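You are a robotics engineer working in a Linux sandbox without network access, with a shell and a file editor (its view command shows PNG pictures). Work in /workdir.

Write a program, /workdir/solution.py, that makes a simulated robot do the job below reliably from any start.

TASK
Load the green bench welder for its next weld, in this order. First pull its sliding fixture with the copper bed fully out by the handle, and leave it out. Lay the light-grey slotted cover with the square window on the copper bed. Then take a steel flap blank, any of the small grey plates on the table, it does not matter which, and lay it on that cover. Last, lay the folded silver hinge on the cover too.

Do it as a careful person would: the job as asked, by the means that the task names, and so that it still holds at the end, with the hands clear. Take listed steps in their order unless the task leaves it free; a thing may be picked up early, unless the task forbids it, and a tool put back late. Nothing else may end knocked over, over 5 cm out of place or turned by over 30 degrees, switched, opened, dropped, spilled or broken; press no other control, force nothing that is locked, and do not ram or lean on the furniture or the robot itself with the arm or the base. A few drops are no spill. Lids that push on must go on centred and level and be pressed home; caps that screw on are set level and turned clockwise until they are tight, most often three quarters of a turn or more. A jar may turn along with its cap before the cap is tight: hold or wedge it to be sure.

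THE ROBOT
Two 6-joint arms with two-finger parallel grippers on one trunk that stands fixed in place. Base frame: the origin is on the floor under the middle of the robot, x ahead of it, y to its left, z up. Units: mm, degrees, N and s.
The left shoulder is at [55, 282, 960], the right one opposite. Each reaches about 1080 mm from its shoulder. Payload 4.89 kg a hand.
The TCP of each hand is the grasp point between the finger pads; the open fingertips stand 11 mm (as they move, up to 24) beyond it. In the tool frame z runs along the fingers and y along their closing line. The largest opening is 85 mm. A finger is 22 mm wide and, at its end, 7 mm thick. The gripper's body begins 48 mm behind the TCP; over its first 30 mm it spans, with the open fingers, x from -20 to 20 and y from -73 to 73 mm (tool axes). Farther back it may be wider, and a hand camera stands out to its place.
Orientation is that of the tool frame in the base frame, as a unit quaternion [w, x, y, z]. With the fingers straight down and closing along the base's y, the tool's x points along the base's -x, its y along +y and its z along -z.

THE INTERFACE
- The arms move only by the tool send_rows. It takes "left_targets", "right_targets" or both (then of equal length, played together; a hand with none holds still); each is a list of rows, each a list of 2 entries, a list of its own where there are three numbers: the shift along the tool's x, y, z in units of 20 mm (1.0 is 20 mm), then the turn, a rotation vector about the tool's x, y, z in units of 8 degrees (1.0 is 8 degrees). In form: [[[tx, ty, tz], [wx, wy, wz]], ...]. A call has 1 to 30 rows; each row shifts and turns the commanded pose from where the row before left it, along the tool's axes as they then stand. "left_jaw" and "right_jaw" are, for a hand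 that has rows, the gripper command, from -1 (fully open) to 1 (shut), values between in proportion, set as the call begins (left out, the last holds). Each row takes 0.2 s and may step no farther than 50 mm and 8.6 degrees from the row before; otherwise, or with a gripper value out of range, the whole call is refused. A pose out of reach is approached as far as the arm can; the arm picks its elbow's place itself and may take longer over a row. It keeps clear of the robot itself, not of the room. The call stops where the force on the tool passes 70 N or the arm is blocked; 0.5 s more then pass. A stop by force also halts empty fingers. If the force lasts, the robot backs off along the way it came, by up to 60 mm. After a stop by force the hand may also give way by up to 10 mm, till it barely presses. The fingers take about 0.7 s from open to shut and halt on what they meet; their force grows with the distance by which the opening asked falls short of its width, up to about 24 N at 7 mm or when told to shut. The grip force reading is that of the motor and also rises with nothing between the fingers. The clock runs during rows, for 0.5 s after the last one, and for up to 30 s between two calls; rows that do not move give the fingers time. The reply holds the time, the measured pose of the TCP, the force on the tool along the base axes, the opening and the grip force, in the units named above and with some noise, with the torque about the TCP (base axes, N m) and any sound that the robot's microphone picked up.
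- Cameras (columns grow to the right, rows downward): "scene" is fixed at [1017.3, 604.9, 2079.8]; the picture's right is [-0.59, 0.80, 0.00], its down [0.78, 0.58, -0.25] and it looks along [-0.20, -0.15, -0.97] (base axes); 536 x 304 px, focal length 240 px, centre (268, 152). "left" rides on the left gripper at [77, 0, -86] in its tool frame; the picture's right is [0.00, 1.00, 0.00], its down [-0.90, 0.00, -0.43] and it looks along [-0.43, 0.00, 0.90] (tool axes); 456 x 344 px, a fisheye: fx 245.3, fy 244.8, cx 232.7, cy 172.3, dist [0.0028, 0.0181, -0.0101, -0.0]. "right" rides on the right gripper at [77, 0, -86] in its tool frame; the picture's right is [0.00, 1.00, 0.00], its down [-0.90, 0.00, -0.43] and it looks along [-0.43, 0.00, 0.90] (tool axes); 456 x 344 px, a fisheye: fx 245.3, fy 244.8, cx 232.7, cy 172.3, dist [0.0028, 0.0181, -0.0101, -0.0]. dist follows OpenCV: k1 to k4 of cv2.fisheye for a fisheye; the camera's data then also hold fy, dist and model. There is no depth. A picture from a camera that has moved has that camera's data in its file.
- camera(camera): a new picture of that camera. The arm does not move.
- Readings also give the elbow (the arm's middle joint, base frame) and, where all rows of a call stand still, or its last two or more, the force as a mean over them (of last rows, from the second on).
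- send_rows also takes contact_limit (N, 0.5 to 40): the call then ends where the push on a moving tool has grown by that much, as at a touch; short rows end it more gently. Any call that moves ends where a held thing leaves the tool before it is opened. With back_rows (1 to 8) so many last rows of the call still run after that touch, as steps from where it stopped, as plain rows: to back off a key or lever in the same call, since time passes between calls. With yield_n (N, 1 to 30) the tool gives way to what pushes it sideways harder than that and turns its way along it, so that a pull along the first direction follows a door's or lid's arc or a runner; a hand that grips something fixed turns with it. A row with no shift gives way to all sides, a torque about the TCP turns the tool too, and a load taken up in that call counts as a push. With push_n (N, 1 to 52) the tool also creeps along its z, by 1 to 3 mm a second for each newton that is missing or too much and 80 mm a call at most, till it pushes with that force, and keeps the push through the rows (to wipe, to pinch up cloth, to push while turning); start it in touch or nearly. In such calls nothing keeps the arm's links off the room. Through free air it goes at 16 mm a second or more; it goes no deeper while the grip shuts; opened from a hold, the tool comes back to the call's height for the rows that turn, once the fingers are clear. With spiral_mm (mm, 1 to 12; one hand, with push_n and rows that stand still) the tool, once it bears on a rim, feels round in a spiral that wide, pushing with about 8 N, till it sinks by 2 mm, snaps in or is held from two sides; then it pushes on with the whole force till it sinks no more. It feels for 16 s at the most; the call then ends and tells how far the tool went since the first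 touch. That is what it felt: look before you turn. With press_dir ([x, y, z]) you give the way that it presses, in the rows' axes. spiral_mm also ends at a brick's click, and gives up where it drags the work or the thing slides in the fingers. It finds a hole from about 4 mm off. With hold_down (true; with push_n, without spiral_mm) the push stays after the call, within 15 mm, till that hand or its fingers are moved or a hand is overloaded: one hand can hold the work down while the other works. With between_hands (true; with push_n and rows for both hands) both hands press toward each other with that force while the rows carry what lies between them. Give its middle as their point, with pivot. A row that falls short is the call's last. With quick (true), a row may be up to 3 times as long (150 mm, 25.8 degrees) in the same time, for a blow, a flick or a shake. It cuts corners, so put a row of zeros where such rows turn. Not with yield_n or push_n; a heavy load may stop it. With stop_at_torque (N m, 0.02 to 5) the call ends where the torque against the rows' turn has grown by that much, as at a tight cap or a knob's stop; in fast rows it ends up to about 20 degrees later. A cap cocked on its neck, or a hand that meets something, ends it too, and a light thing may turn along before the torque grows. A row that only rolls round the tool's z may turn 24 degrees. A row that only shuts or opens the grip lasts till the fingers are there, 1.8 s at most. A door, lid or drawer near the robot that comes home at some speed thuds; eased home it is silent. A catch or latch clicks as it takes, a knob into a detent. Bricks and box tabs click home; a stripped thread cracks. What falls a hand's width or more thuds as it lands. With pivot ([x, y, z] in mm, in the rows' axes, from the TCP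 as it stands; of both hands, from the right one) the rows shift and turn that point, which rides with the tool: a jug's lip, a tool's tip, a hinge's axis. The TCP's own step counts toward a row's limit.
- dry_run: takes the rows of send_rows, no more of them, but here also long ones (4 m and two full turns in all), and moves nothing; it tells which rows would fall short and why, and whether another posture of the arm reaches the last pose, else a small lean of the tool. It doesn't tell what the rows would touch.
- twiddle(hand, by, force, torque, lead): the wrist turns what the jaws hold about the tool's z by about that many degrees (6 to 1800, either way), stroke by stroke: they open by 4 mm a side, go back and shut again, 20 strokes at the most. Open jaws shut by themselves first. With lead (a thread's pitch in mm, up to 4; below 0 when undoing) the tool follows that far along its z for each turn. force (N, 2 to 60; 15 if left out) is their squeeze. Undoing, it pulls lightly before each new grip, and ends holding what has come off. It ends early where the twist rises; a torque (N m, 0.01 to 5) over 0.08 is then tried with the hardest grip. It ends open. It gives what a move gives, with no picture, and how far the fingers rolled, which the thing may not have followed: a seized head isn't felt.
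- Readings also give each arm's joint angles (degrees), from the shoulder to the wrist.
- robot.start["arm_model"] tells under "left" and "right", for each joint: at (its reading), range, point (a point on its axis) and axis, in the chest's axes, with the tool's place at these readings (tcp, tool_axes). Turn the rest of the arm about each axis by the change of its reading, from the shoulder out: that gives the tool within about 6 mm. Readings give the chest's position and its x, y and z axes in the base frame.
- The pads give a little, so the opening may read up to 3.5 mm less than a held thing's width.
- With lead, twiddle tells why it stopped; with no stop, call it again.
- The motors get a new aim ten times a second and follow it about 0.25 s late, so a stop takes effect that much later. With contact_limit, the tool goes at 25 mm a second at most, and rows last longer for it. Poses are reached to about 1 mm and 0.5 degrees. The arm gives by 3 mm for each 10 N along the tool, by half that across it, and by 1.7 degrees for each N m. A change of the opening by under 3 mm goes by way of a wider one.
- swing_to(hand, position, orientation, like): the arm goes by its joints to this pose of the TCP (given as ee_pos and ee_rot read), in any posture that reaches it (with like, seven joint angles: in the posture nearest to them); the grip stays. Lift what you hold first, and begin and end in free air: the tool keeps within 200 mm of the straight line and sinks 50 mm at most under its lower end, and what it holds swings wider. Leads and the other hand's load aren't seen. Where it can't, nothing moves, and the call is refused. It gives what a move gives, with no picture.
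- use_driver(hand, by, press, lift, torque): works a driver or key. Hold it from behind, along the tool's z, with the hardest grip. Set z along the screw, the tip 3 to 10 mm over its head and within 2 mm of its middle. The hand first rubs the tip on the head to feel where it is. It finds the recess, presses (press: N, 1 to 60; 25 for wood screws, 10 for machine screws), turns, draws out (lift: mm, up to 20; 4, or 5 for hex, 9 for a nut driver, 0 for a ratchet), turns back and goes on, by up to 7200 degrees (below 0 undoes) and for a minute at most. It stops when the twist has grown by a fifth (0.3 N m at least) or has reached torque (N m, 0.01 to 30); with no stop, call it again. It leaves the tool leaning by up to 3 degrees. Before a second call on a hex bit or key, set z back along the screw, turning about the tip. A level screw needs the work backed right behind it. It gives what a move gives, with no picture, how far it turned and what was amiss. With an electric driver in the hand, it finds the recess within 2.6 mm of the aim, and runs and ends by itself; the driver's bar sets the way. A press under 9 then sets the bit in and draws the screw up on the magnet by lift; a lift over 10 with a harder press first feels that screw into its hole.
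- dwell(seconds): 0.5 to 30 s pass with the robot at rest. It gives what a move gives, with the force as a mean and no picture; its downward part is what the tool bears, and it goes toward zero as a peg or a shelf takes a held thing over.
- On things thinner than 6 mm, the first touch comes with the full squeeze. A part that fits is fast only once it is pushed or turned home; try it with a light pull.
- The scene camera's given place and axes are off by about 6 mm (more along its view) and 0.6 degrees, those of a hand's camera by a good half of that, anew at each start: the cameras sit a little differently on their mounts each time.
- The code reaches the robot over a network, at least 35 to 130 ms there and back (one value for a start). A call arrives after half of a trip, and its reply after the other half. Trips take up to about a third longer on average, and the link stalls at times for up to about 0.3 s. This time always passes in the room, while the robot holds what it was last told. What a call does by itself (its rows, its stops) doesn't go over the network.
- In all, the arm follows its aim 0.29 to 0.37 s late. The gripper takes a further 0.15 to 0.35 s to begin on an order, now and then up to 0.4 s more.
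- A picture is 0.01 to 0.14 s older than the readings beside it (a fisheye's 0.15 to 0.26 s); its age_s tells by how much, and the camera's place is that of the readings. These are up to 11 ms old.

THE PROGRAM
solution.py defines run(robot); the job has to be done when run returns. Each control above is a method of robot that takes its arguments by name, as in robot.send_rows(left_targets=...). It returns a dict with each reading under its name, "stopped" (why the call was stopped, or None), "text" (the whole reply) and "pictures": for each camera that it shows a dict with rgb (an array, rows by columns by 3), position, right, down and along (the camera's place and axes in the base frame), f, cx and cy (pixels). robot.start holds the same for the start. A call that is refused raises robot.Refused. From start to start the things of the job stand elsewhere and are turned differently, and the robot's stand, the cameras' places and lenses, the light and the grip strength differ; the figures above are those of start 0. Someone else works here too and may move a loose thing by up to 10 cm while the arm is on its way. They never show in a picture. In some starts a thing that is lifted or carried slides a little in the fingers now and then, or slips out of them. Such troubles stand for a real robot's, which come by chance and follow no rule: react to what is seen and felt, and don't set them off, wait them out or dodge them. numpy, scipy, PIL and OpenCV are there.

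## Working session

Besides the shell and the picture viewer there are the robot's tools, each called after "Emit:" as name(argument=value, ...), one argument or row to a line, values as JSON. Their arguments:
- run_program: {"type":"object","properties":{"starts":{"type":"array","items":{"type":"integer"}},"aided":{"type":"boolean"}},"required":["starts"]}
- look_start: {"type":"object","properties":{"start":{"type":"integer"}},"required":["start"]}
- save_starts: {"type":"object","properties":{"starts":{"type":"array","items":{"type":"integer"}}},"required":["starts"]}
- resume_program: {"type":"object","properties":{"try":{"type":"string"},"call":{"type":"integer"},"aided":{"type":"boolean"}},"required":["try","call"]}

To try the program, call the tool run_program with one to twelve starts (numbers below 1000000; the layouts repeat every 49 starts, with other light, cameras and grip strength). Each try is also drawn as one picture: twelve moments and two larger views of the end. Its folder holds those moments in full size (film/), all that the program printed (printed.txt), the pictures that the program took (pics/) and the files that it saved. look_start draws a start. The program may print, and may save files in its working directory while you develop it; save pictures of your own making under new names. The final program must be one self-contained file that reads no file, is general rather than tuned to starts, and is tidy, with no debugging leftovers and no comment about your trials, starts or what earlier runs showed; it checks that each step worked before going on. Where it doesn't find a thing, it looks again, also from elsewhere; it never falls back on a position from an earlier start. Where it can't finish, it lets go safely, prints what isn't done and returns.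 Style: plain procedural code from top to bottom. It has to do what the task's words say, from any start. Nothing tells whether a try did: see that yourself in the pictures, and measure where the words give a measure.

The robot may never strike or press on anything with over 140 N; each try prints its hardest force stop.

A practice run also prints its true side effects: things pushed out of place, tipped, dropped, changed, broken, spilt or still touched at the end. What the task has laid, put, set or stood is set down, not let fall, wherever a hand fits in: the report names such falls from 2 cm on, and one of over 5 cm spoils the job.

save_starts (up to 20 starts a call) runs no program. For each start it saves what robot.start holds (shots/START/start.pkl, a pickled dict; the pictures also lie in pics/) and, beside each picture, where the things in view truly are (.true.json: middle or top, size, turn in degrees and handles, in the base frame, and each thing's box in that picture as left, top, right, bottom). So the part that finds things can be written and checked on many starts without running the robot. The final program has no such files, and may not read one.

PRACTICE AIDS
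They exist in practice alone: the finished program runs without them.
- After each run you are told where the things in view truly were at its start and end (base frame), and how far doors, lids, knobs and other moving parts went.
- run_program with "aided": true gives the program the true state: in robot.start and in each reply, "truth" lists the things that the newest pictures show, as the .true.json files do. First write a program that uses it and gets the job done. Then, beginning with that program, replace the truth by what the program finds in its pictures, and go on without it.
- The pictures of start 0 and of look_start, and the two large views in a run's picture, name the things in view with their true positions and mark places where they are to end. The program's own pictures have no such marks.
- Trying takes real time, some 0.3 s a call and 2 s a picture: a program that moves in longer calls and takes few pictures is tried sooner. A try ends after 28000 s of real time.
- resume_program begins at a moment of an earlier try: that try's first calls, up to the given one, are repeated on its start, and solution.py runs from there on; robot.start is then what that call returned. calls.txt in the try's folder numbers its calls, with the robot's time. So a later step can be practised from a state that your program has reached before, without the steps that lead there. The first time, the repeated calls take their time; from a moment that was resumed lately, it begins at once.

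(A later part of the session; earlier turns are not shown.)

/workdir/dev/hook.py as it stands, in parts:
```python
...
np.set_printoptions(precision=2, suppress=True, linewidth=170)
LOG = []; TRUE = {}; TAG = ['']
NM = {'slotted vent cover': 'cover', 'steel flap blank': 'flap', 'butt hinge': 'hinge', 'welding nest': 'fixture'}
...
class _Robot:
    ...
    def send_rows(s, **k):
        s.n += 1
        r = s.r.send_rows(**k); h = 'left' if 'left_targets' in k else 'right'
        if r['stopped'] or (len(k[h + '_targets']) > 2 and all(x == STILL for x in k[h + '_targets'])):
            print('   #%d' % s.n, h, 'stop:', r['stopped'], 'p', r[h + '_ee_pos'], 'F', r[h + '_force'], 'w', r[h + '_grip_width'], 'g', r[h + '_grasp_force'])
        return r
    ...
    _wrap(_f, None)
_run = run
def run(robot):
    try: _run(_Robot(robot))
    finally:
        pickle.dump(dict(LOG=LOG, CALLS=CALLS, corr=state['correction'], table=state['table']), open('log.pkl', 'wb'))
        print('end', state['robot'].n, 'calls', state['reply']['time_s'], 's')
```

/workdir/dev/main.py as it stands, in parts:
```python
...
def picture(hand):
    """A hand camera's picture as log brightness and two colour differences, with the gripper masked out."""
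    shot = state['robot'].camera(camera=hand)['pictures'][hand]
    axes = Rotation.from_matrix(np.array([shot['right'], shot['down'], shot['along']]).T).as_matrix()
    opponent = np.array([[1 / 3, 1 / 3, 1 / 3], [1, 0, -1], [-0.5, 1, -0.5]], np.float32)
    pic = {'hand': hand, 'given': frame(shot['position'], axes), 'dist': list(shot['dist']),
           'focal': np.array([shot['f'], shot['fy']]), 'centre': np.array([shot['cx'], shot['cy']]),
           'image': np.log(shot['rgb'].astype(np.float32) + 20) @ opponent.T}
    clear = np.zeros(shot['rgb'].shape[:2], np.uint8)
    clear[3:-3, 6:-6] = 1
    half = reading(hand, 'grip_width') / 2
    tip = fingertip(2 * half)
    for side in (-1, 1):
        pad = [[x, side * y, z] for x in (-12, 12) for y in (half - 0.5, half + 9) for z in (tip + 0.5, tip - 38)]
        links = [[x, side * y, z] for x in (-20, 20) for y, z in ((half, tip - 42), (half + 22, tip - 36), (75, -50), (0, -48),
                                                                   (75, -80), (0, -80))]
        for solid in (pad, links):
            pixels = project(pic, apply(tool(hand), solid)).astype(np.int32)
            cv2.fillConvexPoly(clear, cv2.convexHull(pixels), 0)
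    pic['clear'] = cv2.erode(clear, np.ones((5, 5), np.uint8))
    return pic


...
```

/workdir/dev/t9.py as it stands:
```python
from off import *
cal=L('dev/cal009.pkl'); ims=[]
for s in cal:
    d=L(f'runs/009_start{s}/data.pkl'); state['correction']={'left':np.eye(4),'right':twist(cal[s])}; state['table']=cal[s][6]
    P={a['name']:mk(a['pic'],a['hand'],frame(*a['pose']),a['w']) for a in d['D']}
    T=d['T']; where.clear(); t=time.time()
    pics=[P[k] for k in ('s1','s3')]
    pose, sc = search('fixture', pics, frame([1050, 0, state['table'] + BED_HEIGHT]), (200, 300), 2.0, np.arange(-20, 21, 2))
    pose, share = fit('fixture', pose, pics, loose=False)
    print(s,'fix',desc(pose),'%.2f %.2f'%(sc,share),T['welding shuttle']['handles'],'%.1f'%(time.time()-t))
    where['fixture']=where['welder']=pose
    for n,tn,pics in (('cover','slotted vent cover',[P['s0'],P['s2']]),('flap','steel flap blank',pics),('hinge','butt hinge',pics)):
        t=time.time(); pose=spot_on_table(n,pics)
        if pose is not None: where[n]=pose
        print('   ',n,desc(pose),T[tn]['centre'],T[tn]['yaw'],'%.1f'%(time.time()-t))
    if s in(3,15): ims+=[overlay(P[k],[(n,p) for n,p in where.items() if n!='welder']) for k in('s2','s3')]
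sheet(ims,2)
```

View /workdir/dev/a.png

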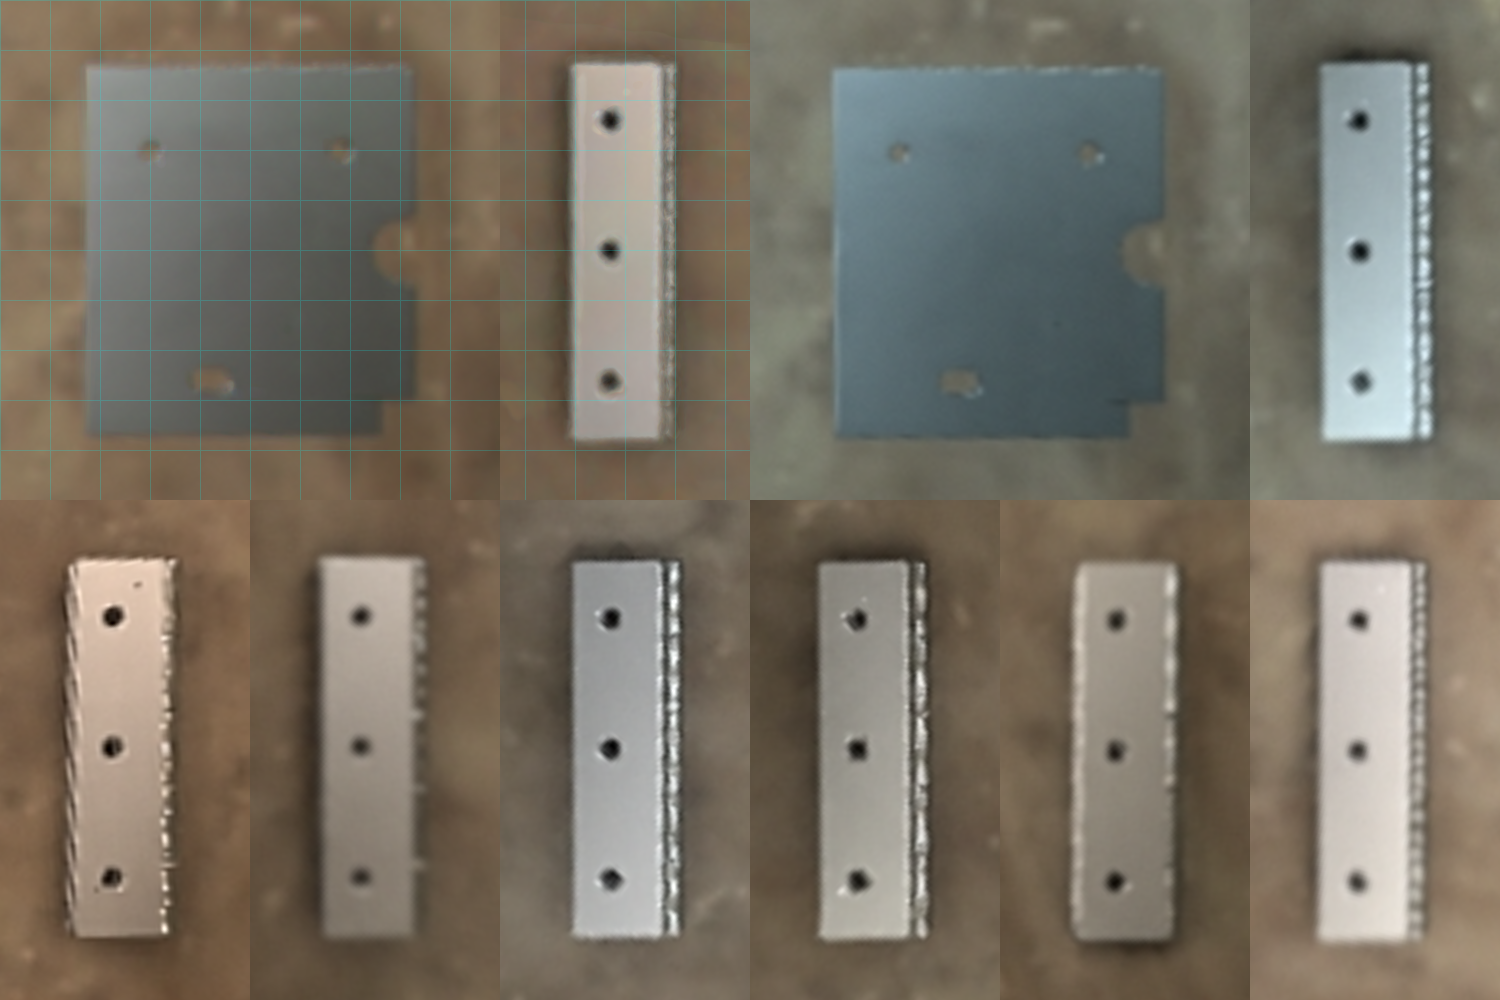

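```bash
cd /workdir && python3 dev/t9.py
```

```text
0 fix [1058.82    8.86  787.37] yaw 0.09 tilt [-0. -0.] 0.52 1.00 [[950.0, 10.0, 777.0]] 0.4
    cover [729.62 463.   751.37] yaw 107.92 tilt [ 0. -0.] [730.0, 466.0, 754.0] 108.0 2.2
    flap [ 720.04 -170.27  751.37] yaw 0.39 tilt [-0. -0.] [720.0, -170.0, 751.0] 0.0 1.0
    hinge [666.66 -55.65 751.37] yaw 137.22 tilt [-0. -0.] [666.0, -55.0, 753.0] 137.0 1.5
3 fix [1106.25  -39.93  786.97] yaw 0.10 tilt [0. 0.] 0.51 0.97 [[1000.0, -40.0, 777.0]] 0.4
    cover [792.68 133.28 750.97] yaw 84.26 tilt [-0. -0.] [796.0, 135.0, 754.0] 84.0 2.1
    flap [ 769.23 -220.23  750.97] yaw 0.12 tilt [-0.  0.] [770.0, -220.0, 751.0] 0.0 1.0
    hinge [ 681.05 -102.09  750.97] yaw 161.55 tilt [ 0. -0.] [681.0, -102.0, 753.0] 161.0 1.5
5 fix [1057.22   10.47  786.78] yaw -0.11 tilt [-0.  0.] 0.54 0.96 [[950.0, 10.0, 777.0]] 0.3
    cover [807.9  498.21 750.78] yaw 136.06 tilt [ 0. -0.] [811.0, 500.0, 754.0] 136.0 2.0
    flap [ 719.77 -169.57  750.78] yaw 0.50 tilt [-0. -0.] [720.0, -170.0, 751.0] 0.0 0.9
    hinge [811.74 141.34 750.78] yaw 12.96 tilt [0. 0.] [813.0, 141.0, 753.0] 14.0 1.1
6 fix [1006.07  -90.79  787.09] yaw -0.40 tilt [0. 0.] 0.49 0.92 [[900.0, -90.0, 777.0]] 0.2
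    cover [609.07 235.87 751.09] yaw -23.02 tilt [-0.  0.] [609.0, 239.0, 754.0] -23.0 1.5
    flap [ 669.59 -268.97  751.09] yaw 0.35 tilt [ 0. -0.] [670.0, -270.0, 751.0] 0.0 0.8
    hinge [ 615.24 -161.13  751.09] yaw 58.98 tilt [-0.  0.] [616.0, -161.0, 753.0] 59.0 1.2
9 fix [1055.89  -38.91  787.19] yaw -0.08 tilt [-0.  0.] 0.44 0.96 [[950.0, -40.0, 777.0]] 0.3
    cover [647.78 406.98 751.19] yaw 165.80 tilt [ 0. -0.] [647.0, 403.0, 754.0] 166.0 2.0
    flap [ 719.26 -219.92  751.19] yaw 0.47 tilt [ 0. -0.] [720.0, -220.0, 751.0] 0.0 1.0
    hinge [783.69 -92.25 751.19] yaw 149.05 tilt [-0. -0.] [784.0, -92.0, 753.0] 149.0 1.5
11 fix [1071.57  -22.71  786.67] yaw -0.70 tilt [-0.  0.] 0.32 0.93 [[1000.0, -40.0, 777.0]] 0.3
    cover [807.07 175.78 750.67] yaw -159.58 tilt [-0.  0.] [808.0, 182.0, 754.0] -159.0 1.8
    flap [ 770.45 -220.17  750.67] yaw 0.38 tilt [0. 0.] [770.0, -220.0, 751.0] 0.0 0.9
    hinge [843.43  -6.44 750.67] yaw 158.46 tilt [-0. -0.] [843.0, -6.0, 753.0] 158.0 1.4
13 fix [1057.45  -40.13  786.95] yaw -0.22 tilt [-0.  0.] 0.44 0.99 [[950.0, -40.0, 777.0]] 0.3
    cover [776.83 450.55 750.95] yaw -70.43 tilt [0. 0.] [778.0, 457.0, 754.0] -70.0 1.7
    flap [ 720.05 -220.93  750.95] yaw 0.14 tilt [ 0. -0.] [720.0, -220.0, 751.0] 0.0 0.9
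    hinge [ 792.37 -185.47  750.95] yaw -22.04 tilt [0. 0.] [793.0, -185.0, 753.0] -22.0 1.2
15 fix [1055.62  -40.53  786.76] yaw 0.03 tilt [0. 0.] 0.58 0.92 [[950.0, -40.0, 777.0]] 0.4
    cover [821.81  93.32 750.76] yaw -11.54 tilt [ 0. -0.] [822.0, 97.0, 754.0] -11.0 1.6
    flap [ 719.79 -220.44  750.76] yaw 0.17 tilt [ 0. -0.] [720.0, -220.0, 751.0] 0.0 0.8
    hinge [ 725.03 -105.68  750.76] yaw 126.60 tilt [-0. -0.] [725.0, -105.0, 753.0] 127.0 1.4
16 fix [1005.71  -90.59  787.05] yaw -0.41 tilt [0. 0.] 0.60 0.93 [[900.0, -90.0, 777.0]] 0.3
    cover [672.16 261.56 751.05] yaw 174.74 tilt [-0.  0.] [677.0, 264.0, 754.0] 175.0 1.5
    flap [ 669.2  -270.17  751.05] yaw 0.85 tilt [ 0. -0.] [670.0, -270.0, 751.0] 0.0 0.9
    hinge [785.36 155.23 751.05] yaw 98.86 tilt [ 0. -0.] [786.0, 156.0, 753.0] 98.0 1.2
17 fix [1058.27  -40.48  786.67] yaw -0.35 tilt [0. 0.] 0.75 0.99 [[950.0, -40.0, 777.0]] 0.3
    cover [821.63 185.44 750.67] yaw -96.34 tilt [0. 0.] [826.0, 189.0, 754.0] -96.0 1.6
    flap [ 720.2  -220.31  750.67] yaw 0.26 tilt [ 0. -0.] [720.0, -220.0, 751.0] 0.0 0.8
    hinge [799.77  46.17 750.67] yaw 71.56 tilt [ 0. -0.] [799.0, 47.0, 753.0] 72.0 1.6
26 fix [1008.14  -39.07  787.  ] yaw -0.26 tilt [0. 0.] 0.77 0.97 [[900.0, -40.0, 777.0]] 0.3
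    cover [743.38 264.6  751.  ] yaw 36.38 tilt [ 0. -0.] [738.0, 269.0, 754.0] 37.0 1.7
    flap [ 670.27 -219.16  751.  ] yaw 0.31 tilt [-0. -0.] [670.0, -220.0, 751.0] 0.0 0.8
    hinge [777.27 -54.96 751.  ] yaw 68.43 tilt [ 0. -0.] [777.0, -55.0, 753.0] 69.0 1.4
27 fix [1007.33  -40.59  786.68] yaw -0.39 tilt [0. 0.] 0.62 0.98 [[900.0, -40.0, 777.0]] 0.3
    cover [590.88 405.86 750.68] yaw -179.41 tilt [0. 0.] [593.0, 406.0, 754.0] -179.0 1.6
    flap [ 670.07 -219.43  750.68] yaw 0.18 tilt [-0. -0.] [670.0, -220.0, 751.0] 0.0 0.7
    hinge [ 581.51 -101.73  750.68] yaw 97.01 tilt [0. 0.] [581.0, -101.0, 753.0] 97.0 1.2
```

View /workdir/dev/a.png

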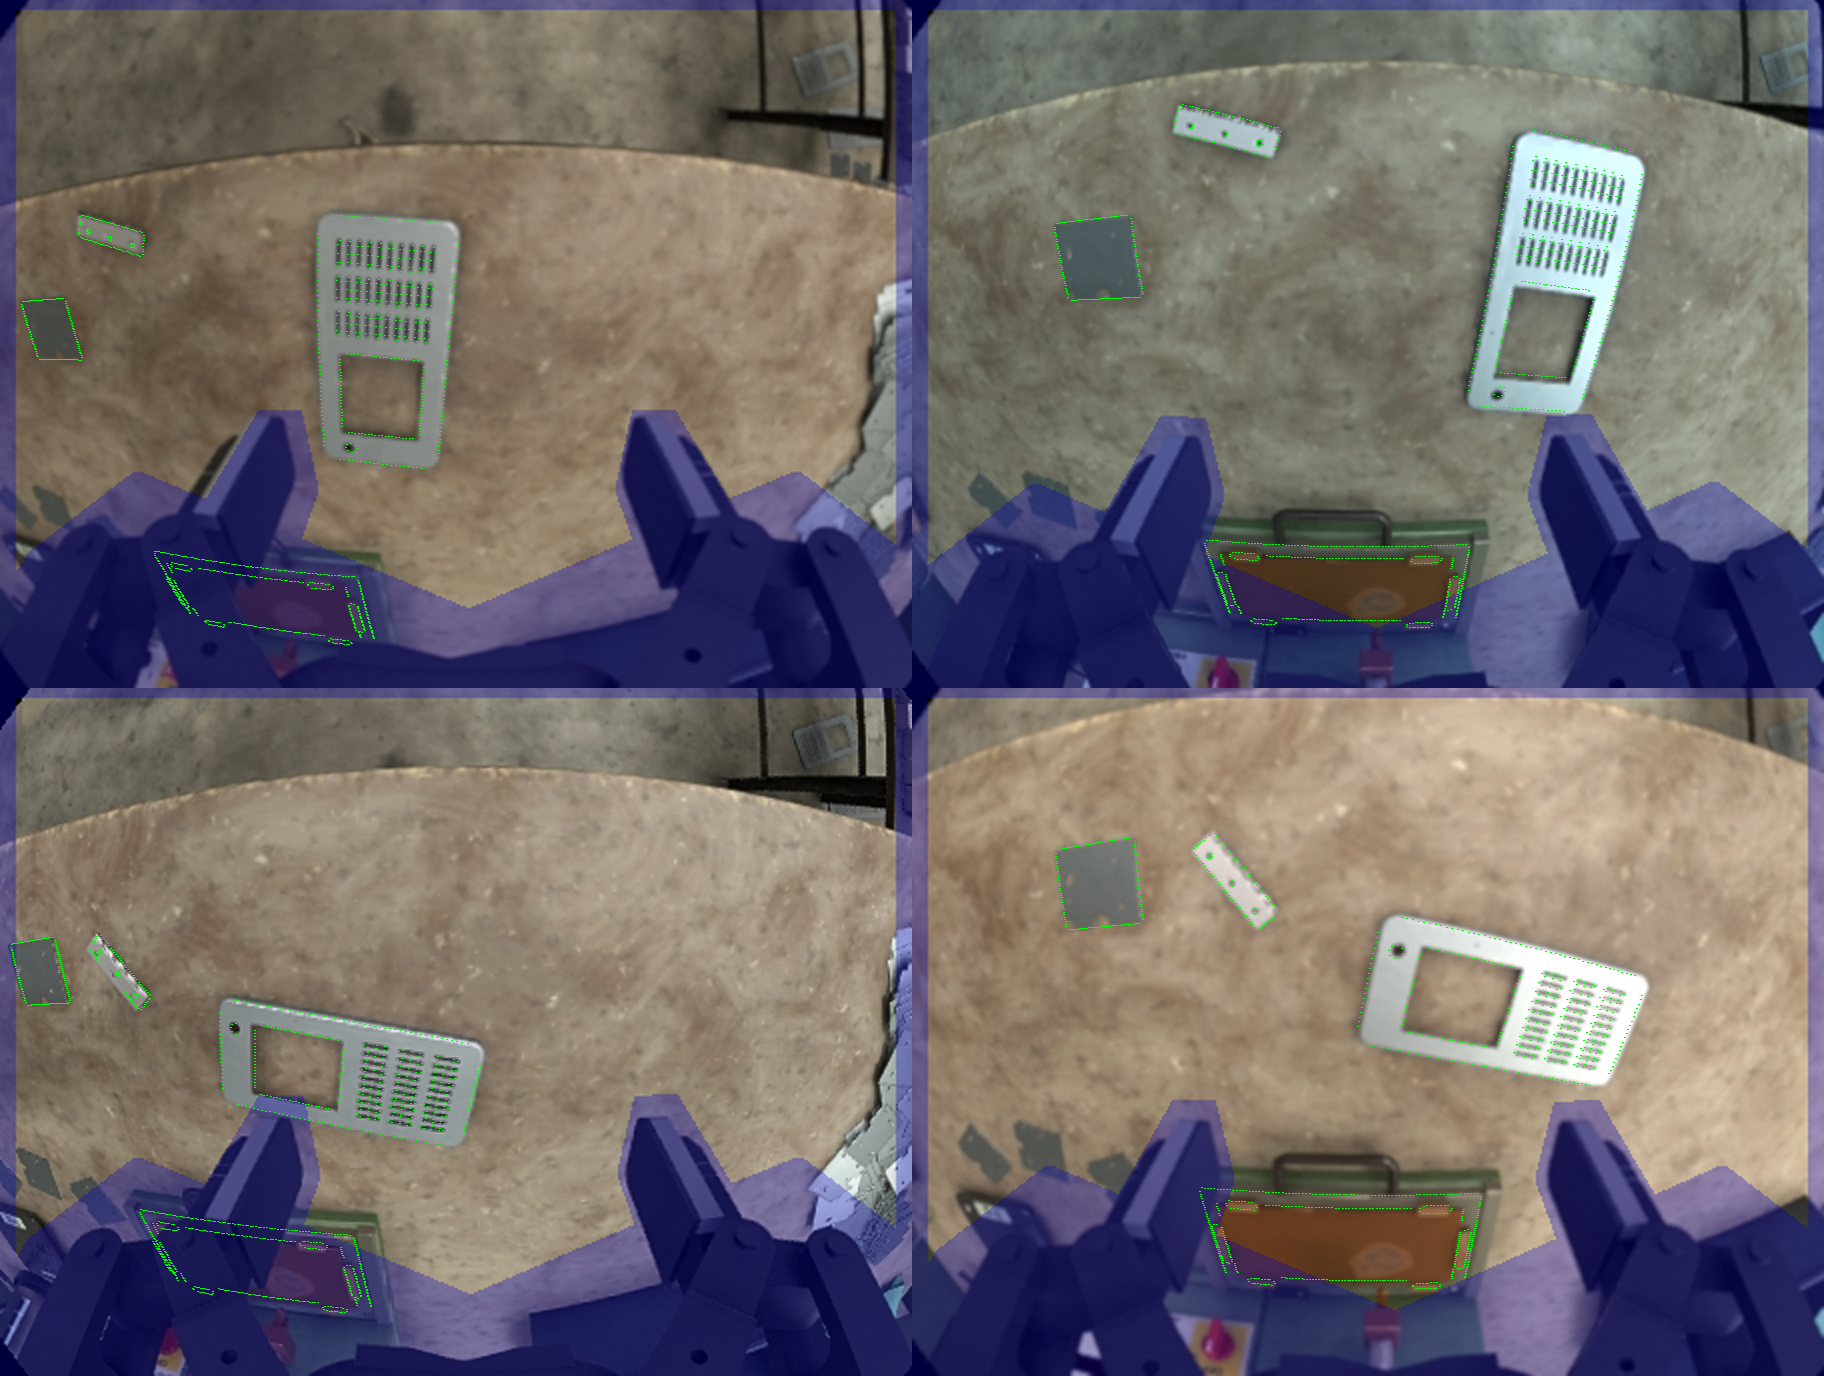

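```bash
cd /workdir && python3 - <<'E'
s=open('dev/main.py').read()
s=s.replace("""        links = [[x, side * y, z] for x in (-20, 20) for y, z in ((half, tip - 42), (half + 22, tip - 36), (75, -50), (0, -48),
                                                                   (75, -80), (0, -80))]
""","""        links = [[x, side * y, z] for x in (-20, 20)
                 for y, z in ((half + 2, tip - 44), (half + 20, tip - 40), (75, -55), (75, -80), (10, -80))]
""").replace("clear[3:-3, 6:-6] = 1","clear[2:-20, 4:-4] = 1")
open('dev/main.py','w').write(s)
E
cat dev/main.py dev/hook.py > solution.py
```

```text
(no output)
```

Emit:
run_program(
  starts=[0],
  aided=true,
)

```text
start 0: the program ran to its end; ended at 320 s after 211 calls; force stops 0; side effects: none; picture: runs/010_start0/film.png
truly, at the start (base frame, mm): welding shuttle middle [1057.0, 10.0, 778.0], slid to 0.0 (shut 0.0, open 105.0); slotted vent cover middle [730.0, 466.0, 754.0], turned 108.0 degrees; welding nest top [1060.0, 10.0, 786.0], turned -90.0 degrees; steel flap blank middle [720.0, -170.0, 751.0], turned 0.0 degrees; butt hinge middle [666.0, -55.0, 753.0], turned 137.0 degrees; steel flap blank middle [1002.0, 934.0, 755.0], turned -73.0 degrees; steel flap blank middle [1035.0, 953.0, 755.0], turned -57.0 degrees; steel flap blank middle [1066.0, 969.0, 756.0], turned -64.0 degrees; steel flap blank middle [1165.0, 915.0, 758.0], turned -33.0 degrees; steel flap blank middle [1123.0, 807.0, 760.0], turned -71.0 degrees; steel flap blank middle [1142.0, 826.0, 761.0], turned -66.0 degrees; steel flap blank middle [1142.0, 741.0, 757.0], turned -112.0 degrees; steel flap blank middle [1146.0, 747.0, 757.0], turned -106.0 degrees; steel flap blank middle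 [1154.0, 764.0, 759.0], turned -107.0 degrees; steel flap blank middle [1162.0, 780.0, 759.0], turned -90.0 degrees; steel flap blank middle [1173.0, 793.0, 758.0], turned -90.0 degrees
truly, at the end (base frame, mm): welding shuttle middle [952.0, 10.0, 778.0], slid to 105.0 (shut 0.0, open 105.0); slotted vent cover middle [955.0, 10.0, 790.0], turned 180.0 degrees; welding nest top [955.0, 10.0, 786.0], turned -90.0 degrees; steel flap blank middle [970.0, -33.0, 795.0], turned 0.0 degrees; steel flap blank middle [1165.0, 915.0, 758.0], turned -33.0 degrees; steel flap blank middle [1123.0, 807.0, 760.0], turned -71.0 degrees; steel flap blank middle [1142.0, 826.0, 761.0], turned -66.0 degrees; steel flap blank middle [1142.0, 741.0, 757.0], turned -112.0 degrees; steel flap blank middle [1146.0, 747.0, 757.0], turned -106.0 degrees; steel flap blank middle [1154.0, 764.0, 759.0], turned -107.0 degrees; steel flap blank middle [1162.0, 780.0, 759.0], turned -90.0 degrees; steel flap blank middle [1173.0, 793.0, 758.0], turned -90.0 degrees; steel flap blank middle [1180.0, 808.0, 758.0], turned -109.0 degrees; steel flap blank middle [1180.0, 822.0, 759.0], turned -109.0 degrees; steel flap blank middle [1191.0, 835.0, 759.0], turned -115.0 degrees; steel flap blank middle [1196.0, 841.0, 759.0], turned -112.0 degrees
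truly, parts that move: welding shuttle slides from 0 (shut) to 105 (open) mm: 0 at the start, 0 to 105 on the way, 105 at the end
3 TRUE [968.0, -33.0, 806.0] 0.0 0
  fit flap #168 [968.36 -33.09 807.37] yaw 0.42 tilt [-0.24 -0.23] share 0.93 score 0.52 TRUE [969.0, -33.0, 806.0] 0.0 0
   #169 right stop: stopped in row 9 (right hand): the force on the tool changed by as much as was asked; the commanded pose now lies on the row's line, as far along as the tool got p [973.4, -32.7, 812.5] F [-0.4, 0.4, 0.3] w 73.5 g 2.9
   #170 right stop: None p [973.4, -32.7, 812.5] F [-0.3, 0.2, 0.2] w 81.9 g 0.1
> view_fixture: #171 t=267
  fit flap #175 [970.11 -33.3  795.76] yaw 0.13 tilt [1.96 0.37] share 0.96 score 0.65 TRUE [969.0, -33.0, 795.0] 0.0 0
flap True
> load:hinge #175 t=272
  plan hinge ['right'] ('right', 'grip', array([-3.75,  0.  , 17.98]), array([-0.42,  0.  , -0.91]), 'goal', '[919.14 -33.88 795.67] yaw -179.47 tilt [-0.22  0.13]')
> take:right,hinge #175 t=272
  fit hinge #177 [667.16 -56.5  751.12] yaw 137.04 tilt [-0.  0.] share 0.85 score 0.87 TRUE [666.0, -55.0, 753.0] 137.0 0
  fit hinge #179 [667.61 -56.5  751.12] yaw 137.95 tilt [0. 0.] share 0.94 score 0.90 TRUE [666.0, -55.0, 753.0] 137.0 0
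   #184 right stop: stopped in row 11 (right hand): the force on the tool changed by as much as was asked; the commanded pose now lies on the row's line, as far along as the tool got p [670.9, -57.9, 765.5] F [-1.3, -0.6, 2.8] w 82.7 g 1.8
   #185 right stop: None p [671.1, -57.9, 768.1] F [-3.7, 0.3, 8.3] w 75.0 g 9.1
  fit hinge #187 [666.7  -54.27 764.81] yaw 139.38 tilt [ 0.59 -0.19] share 1.00 score 0.58 TRUE [666.0, -53.0, 765.0] 137.0 1
> carry:right,hinge #187 t=289
> lay:right,hinge #188 t=292
  fit hinge #193 [920.07 -34.37 806.42] yaw 178.67 tilt [-0.08  0.56] share 0.95 score 0.60 TRUE [919.0, -34.0, 807.0] 179.0 0
  fit hinge #198 [918.92 -35.33 806.17] yaw -179.10 tilt [-0.11  0.57] share 0.96 score 0.63 TRUE [918.0, -35.0, 807.0] -179.0 0
  fit hinge #203 [919.08 -33.64 805.81] yaw -179.92 tilt [-0.16  0.72] share 0.96 score 0.63 TRUE [919.0, -33.0, 806.0] -179.0 0
   #204 right stop: stopped in row 7 (right hand): the force on the tool changed by as much as was asked; the commanded pose now lies on the row's line, as far along as the tool got p [923.6, -33.1, 812.0] F [-0.4, -0.2, 1.5] w 75.0 g 9.0
   #205 right stop: None p [923.6, -33.1, 812.0] F [-1.4, -0.1, 0.3] w 85.2 g 0.0
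> view_fixture: #206 t=311
  fit hinge #210 [919.34 -33.31 797.04] yaw -178.65 tilt [-4.9  -0.82] share 0.79 score 0.75 TRUE [918.0, -33.0, 797.0] -179.0 0
hinge True
end 211 calls 320.0 s
```

View /workdir/runs/010_start0/film.png

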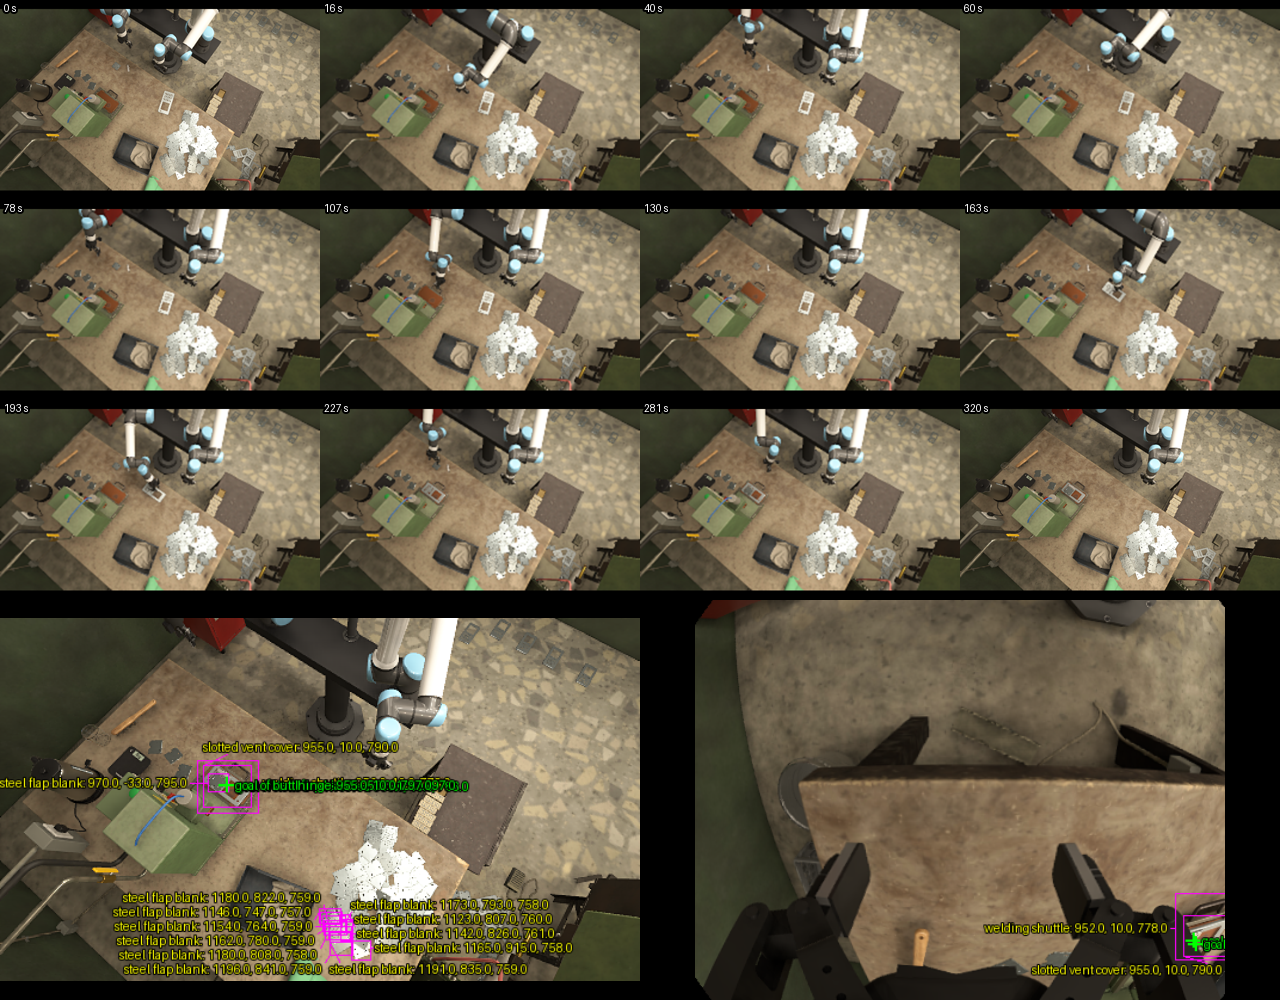

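```bash
cd /workdir; sed -e 's/stopped in row \([0-9]*\) ([a-z ]*): the force on the tool changed.*tool got/TOUCH \1/' runs/010_start0/printed.txt | head -90
```

```text
> calibrate:left #0 t=0
  mount left True [-0.3  -0.44 -1.31] [-0.34  0.34 -0.28] 749.23 cpu 2.5
> calibrate:right #15 t=22
  mount right True [ 1.4   0.58 -2.78] [-0.23  0.32 -0.33] 751.12 cpu 1.4
> survey: #30 t=48
  fit fixture #48 [1056.     11.5   787.12] yaw 0.51 tilt [ 0. -0.] share 0.91 score 0.68 TRUE [1060.0, 10.0, 786.0] -90.0 
  fit cover #48 [730.21 464.39 751.12] yaw 108.45 tilt [ 0. -0.] share 0.98 score 0.74 TRUE [730.0, 466.0, 754.0] 108.0 0
  fit flap #48 [ 719.61 -170.23  751.12] yaw -0.09 tilt [ 0. -0.] share 0.96 score 0.76 TRUE [720.0, -170.0, 751.0] 0.0 0
  fit hinge #48 [666.48 -54.3  751.12] yaw 137.22 tilt [-0.  0.] share 0.97 score 0.66 TRUE [666.0, -55.0, 753.0] 137.0 0
> pull_fixture: #48 t=78
> view_fixture: #48 t=78
  fit fixture #52 [1059.17    9.69  786.97] yaw 0.50 tilt [-0.05 -0.32] share 0.99 score 0.88 TRUE [1060.0, 10.0, 786.0] -90.0 
   #57 right stop: None p [940.9, 8.5, 790.8] F [2.4, 0.2, 1.9] w 10.1 g 23.9
   #59 right stop: TOUCH 28 p [835.9, 8.5, 790.9] F [4.7, 4.9, 1.6] w 10.1 g 24.1
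   #60 right stop: None p [835.9, 8.5, 790.9] F [0.6, 0.3, -0.1] w 27.6 g 0.0
> view_fixture: #61 t=117
  fit fixture #65 [954.36   9.64 787.13] yaw 0.44 tilt [-0.11 -0.38] share 0.96 score 0.80 TRUE [955.0, 10.0, 786.0] -90.0 
> load:cover #65 t=125
  plan cover ['right'] None
> set_aside:cover #65 t=125
  plan cover ['right', 'left'] ('left', 'grip', array([ 43.  , -18.  ,  24.09]), array([ 0.,  0., -1.]), 'goal', '[716.56 306.71 751.12] yaw -179.50 tilt [0. 0.]')
> take:left,cover #65 t=125
  fit cover #68 [730.46 465.65 751.12] yaw 108.27 tilt [ 0. -0.] share 0.95 score 0.87 TRUE [730.0, 466.0, 754.0] 108.0 0
  fit cover #70 [730.39 465.88 751.12] yaw 108.38 tilt [ 0. -0.] share 0.87 score 0.79 TRUE [730.0, 466.0, 754.0] 108.0 0
   #75 left stop: TOUCH 9 p [733.7, 511.9, 773.0] F [0.0, -0.3, 0.4] w 36.0 g 0.0
   #77 left stop: None p [733.4, 512.7, 774.3] F [0.4, -0.2, 0.5] w 18.2 g 23.5
  fit cover #79 [730.48 465.56 769.2 ] yaw 108.35 tilt [0.32 0.18] share 0.96 score 0.65 TRUE [730.0, 465.0, 772.0] 108.0 1
> carry:left,cover #79 t=146
> lay:left,cover #80 t=151
  fit cover #85 [715.79 306.15 760.77] yaw -179.57 tilt [0.46 0.73] share 0.89 score 0.66 TRUE [716.0, 307.0, 764.0] -180.0 1
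  fit cover #90 [716.14 305.47 761.09] yaw -179.59 tilt [0.52 0.7 ] share 0.90 score 0.68 TRUE [716.0, 306.0, 764.0] -180.0 1
  fit cover #95 [716.23 307.13 760.99] yaw -179.62 tilt [0.73 0.84] share 0.89 score 0.68 TRUE [717.0, 308.0, 764.0] -180.0 1
  fit cover #100 [716.63 306.61 760.9 ] yaw -179.62 tilt [0.54 0.57] share 0.89 score 0.67 TRUE [717.0, 307.0, 764.0] -180.0 0
   #101 left stop: TOUCH 8 p [674.5, 325.7, 774.4] F [0.9, -1.1, -0.3] w 18.2 g 24.1
   #102 left stop: None p [673.5, 324.9, 774.4] F [0.5, 0.1, 0.3] w 37.7 g 0.2
> load:cover #103 t=174
  plan cover ['right'] ('right', 'grip', array([43.  , -7.48, 26.36]), array([ 0.  , -0.5 , -0.87]), 'goal', '[954.36   9.64 787.13] yaw -179.56 tilt [0. 0.]')
> take:right,cover #103 t=174
  fit cover #106 [718.42 307.64 751.12] yaw -179.13 tilt [ 0. -0.] share 1.00 score 0.75 TRUE [718.0, 308.0, 754.0] -180.0 0
  fit cover #108 [718.08 308.1  751.12] yaw -179.05 tilt [-0. -0.] share 0.89 score 0.78 TRUE [718.0, 308.0, 754.0] -180.0 0
   #113 right stop: TOUCH 10 p [674.8, 316.2, 775.5] F [-0.6, 0.7, 0.8] w 35.8 g 0.0
   #115 right stop: None p [675.1, 315.5, 777.4] F [-0.9, -0.6, -0.3] w 18.6 g 23.8
  fit cover #117 [718.92 307.98 767.25] yaw -178.92 tilt [ 0.58 -0.33] share 0.94 score 0.63 TRUE [719.0, 309.0, 769.0] -179.0 0
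> carry:right,cover #117 t=197
> lay:right,cover #118 t=202
  fit cover #123 [954.44  10.52 796.27] yaw -179.27 tilt [ 0.67 -0.68] share 0.92 score 0.54 TRUE [954.0, 11.0, 799.0] -180.0 1
  fit cover #128 [954.71   9.48 795.4 ] yaw -179.66 tilt [ 0.75 -0.16] share 0.91 score 0.59 TRUE [955.0, 10.0, 798.0] 180.0 0
   #129 right stop: TOUCH 7 p [912.3, 18.4, 813.3] F [0.5, -0.4, -0.8] w 18.6 g 23.8
   #130 right stop: None p [912.4, 18.4, 813.3] F [-1.3, 0.7, 0.7] w 37.8 g 0.0
> view_fixture: #131 t=216
  fit cover #135 [954.76  10.44 787.71] yaw -179.47 tilt [-0.22  0.13] share 0.97 score 0.90 TRUE [955.0, 10.0, 790.0] 180.0 0
cover True
> load:flap #135 t=223
  plan flap ['right'] ('right', 'grip', array([ 3.55,  0.  , 18.42]), array([ 0.42,  0.  , -0.91]), 'goal', '[968.14 -33.42 795.86] yaw 0.53 tilt [ 0.22 -0.13]')
> take:right,flap #135 t=223
  fit flap #137 [ 719.91 -170.75  751.12] yaw 0.56 tilt [ 0. -0.] share 0.99 score 0.81 TRUE [720.0, -170.0, 751.0] 0.0 0
  fit flap #139 [ 720.01 -170.85  751.12] yaw 0.56 tilt [ 0. -0.] share 0.92 score 0.83 TRUE [720.0, -170.0, 751.0] 0.0 0
   #144 right stop: TOUCH 11 p [724.7, -170.7, 766.3] F [0.3, -0.7, 1.1] w 80.3 g 0.5
   #145 right stop: None p [723.6, -170.8, 768.5] F [-1.1, -0.8, 5.0] w 73.5 g 3.1
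  fit flap #147 [ 721.02 -171.98  764.26] yaw 0.14 tilt [0.07 0.09] share 0.95 score 0.61 TRUE [721.0, -171.0, 764.0] 0.0 0
> carry:right,flap #147 t=240
> lay:right,flap #148 t=244
  fit flap #153 [968.26 -32.43 806.42] yaw 0.79 tilt [ 0.38 -0.05] share 0.93 score 0.52 TRUE [969.0, -32.0, 806.0] 0.0 1
  fit flap #158 [968.88 -33.02 806.31] yaw 0.48 tilt [0.45 0.09] share 0.95 score 0.52 TRUE [969.0, -33.0, 806.0] 0.0 1
  fit flap #163 [967.25 -33.31 807.03] yaw 0.61 tilt [-0.34  0.36] share 0.95 score 0.53 TRUE [968.0, -33.0, 806.0] 0.0 0
  fit flap #168 [968.36 -33.09 807.37] yaw 0.42 tilt [-0.24 -0.23] share 0.93 score 0.52 TRUE [969.0, -33.0, 806.0] 0.0 0
   #169 right stop: TOUCH 9 p [973.4, -32.7, 812.5] F [-0.4, 0.4, 0.3] w 73.5 g 2.9
   #170 right stop: None p [973.4, -32.7, 812.5] F [-0.3, 0.2, 0.2] w 81.9 g 0.1
> view_fixture: #171 t=267
  fit flap #175 [970.11 -33.3  795.76] yaw 0.13 tilt [1.96 0.37] share 0.96 score 0.65 TRUE [969.0, -33.0, 795.0] 0.0 0
flap True
> load:hinge #175 t=272
  plan hinge ['right'] ('right', 'grip', array([-3.75,  0.  , 17.98]), array([-0.42,  0.  , -0.91]), 'goal', '[919.14 -33.88 795.67] yaw -179.47 tilt [-0.22  0.13]')
> take:right,hinge #175 t=272
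  fit hinge #177 [667.16 -56.5  751.12] yaw 137.04 tilt [-0.  0.] share 0.85 score 0.87 TRUE [666.0, -55.0, 753.0] 137.0 0
  fit hinge #179 [667.61 -56.5  751.12] yaw 137.95 tilt [0. 0.] share 0.94 score 0.90 TRUE [666.0, -55.0, 753.0] 137.0 0
   #184 right stop: TOUCH 11 p [670.9, -57.9, 765.5] F [-1.3, -0.6, 2.8] w 82.7 g 1.8
   #185 right stop: None p [671.1, -57.9, 768.1] F [-3.7, 0.3, 8.3] w 75.0 g 9.1
  fit hinge #187 [666.7  -54.27 764.81] yaw 139.38 tilt [ 0.59 -0.19] share 1.00 score 0.58 TRUE [666.0, -53.0, 765.0] 137.0 1
> carry:right,hinge #187 t=289
> lay:right,hinge #188 t=292
  fit hinge #193 [920.07 -34.37 806.42] yaw 178.67 tilt [-0.08  0.56] share 0.95 score 0.60 TRUE [919.0, -34.0, 807.0] 179.0 0
  fit hinge #198 [918.92 -35.33 806.17] yaw -179.10 tilt [-0.11  0.57] share 0.96 score 0.63 TRUE [918.0, -35.0, 807.0] -179.0 0
  fit hinge #203 [919.08 -33.64 805.81] yaw -179.92 tilt [-0.16  0.72] share 0.96 score 0.63 TRUE [919.0, -33.0, 806.0] -179.0 0
   #204 right stop: TOUCH 7 p [923.6, -33.1, 812.0] F [-0.4, -0.2, 1.5] w 75.0 g 9.0
   #205 right stop: None p [923.6, -33.1, 812.0] F [-1.4, -0.1, 0.3] w 85.2 g 0.0
> view_fixture: #206 t=311
  fit hinge #210 [919.34 -33.31 797.04] yaw -178.65 tilt [-4.9  -0.82] share 0.79 score 0.75 TRUE [918.0, -33.0, 797.0] -179.0 0
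hinge True
end 211 calls 320.0 s
```

```bash
cd /workdir; sed -n 118,131p runs/010_start0/calls.txt | cut -c1-400; python3 - <<'E'
s=open('/workdir/dev/hook.py').read()
s=s.replace("""        if r['stopped'] or (""","""        MOVES.append(dict(n=s.n, tag=TAG[-1], hand=h, args=k, reply={a: b for a, b in r.items() if a.startswith(h) or a in ('stopped', 'time_s')}))
        if r['stopped'] or (""").replace("LOG = [];","MOVES = []; LOG = [];").replace("dict(LOG=LOG,","dict(MOVES=MOVES, LOG=LOG,")
s=s.replace("'stop:', r['stopped'],","'stop:', 'TOUCH' if 'as much as was asked' in str(r['stopped']) else r['stopped'],")
s=s.replace("""_run = run
""","""_run = run
import io, builtins
OUT = io.StringIO()
def print(*a):
    builtins.print(*a, file=OUT)
    if not str(a[0]).startswith((' ', '>')): builtins.print(*a)
""").replace("""        print('end',""","""        open('trace.txt', 'w').write(OUT.getvalue())
        print('end',""")
open('/workdir/dev/hook.py','w').write(s)
E
cat dev/main.py dev/hook.py > solution.py
```

```text
118 202.0 s send_rows
119 203.2 s send_rows
120 204.3 s send_rows
121 205.3 s send_rows
122 206.4 s send_rows
123 206.4 s camera
124 207.6 s send_rows
125 208.7 s send_rows
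126 209.7 s send_rows
127 210.8 s send_rows
128 210.8 s camera
129 212.9 s send_rows
130 214.5 s send_rows
131 216.2 s send_rows
```

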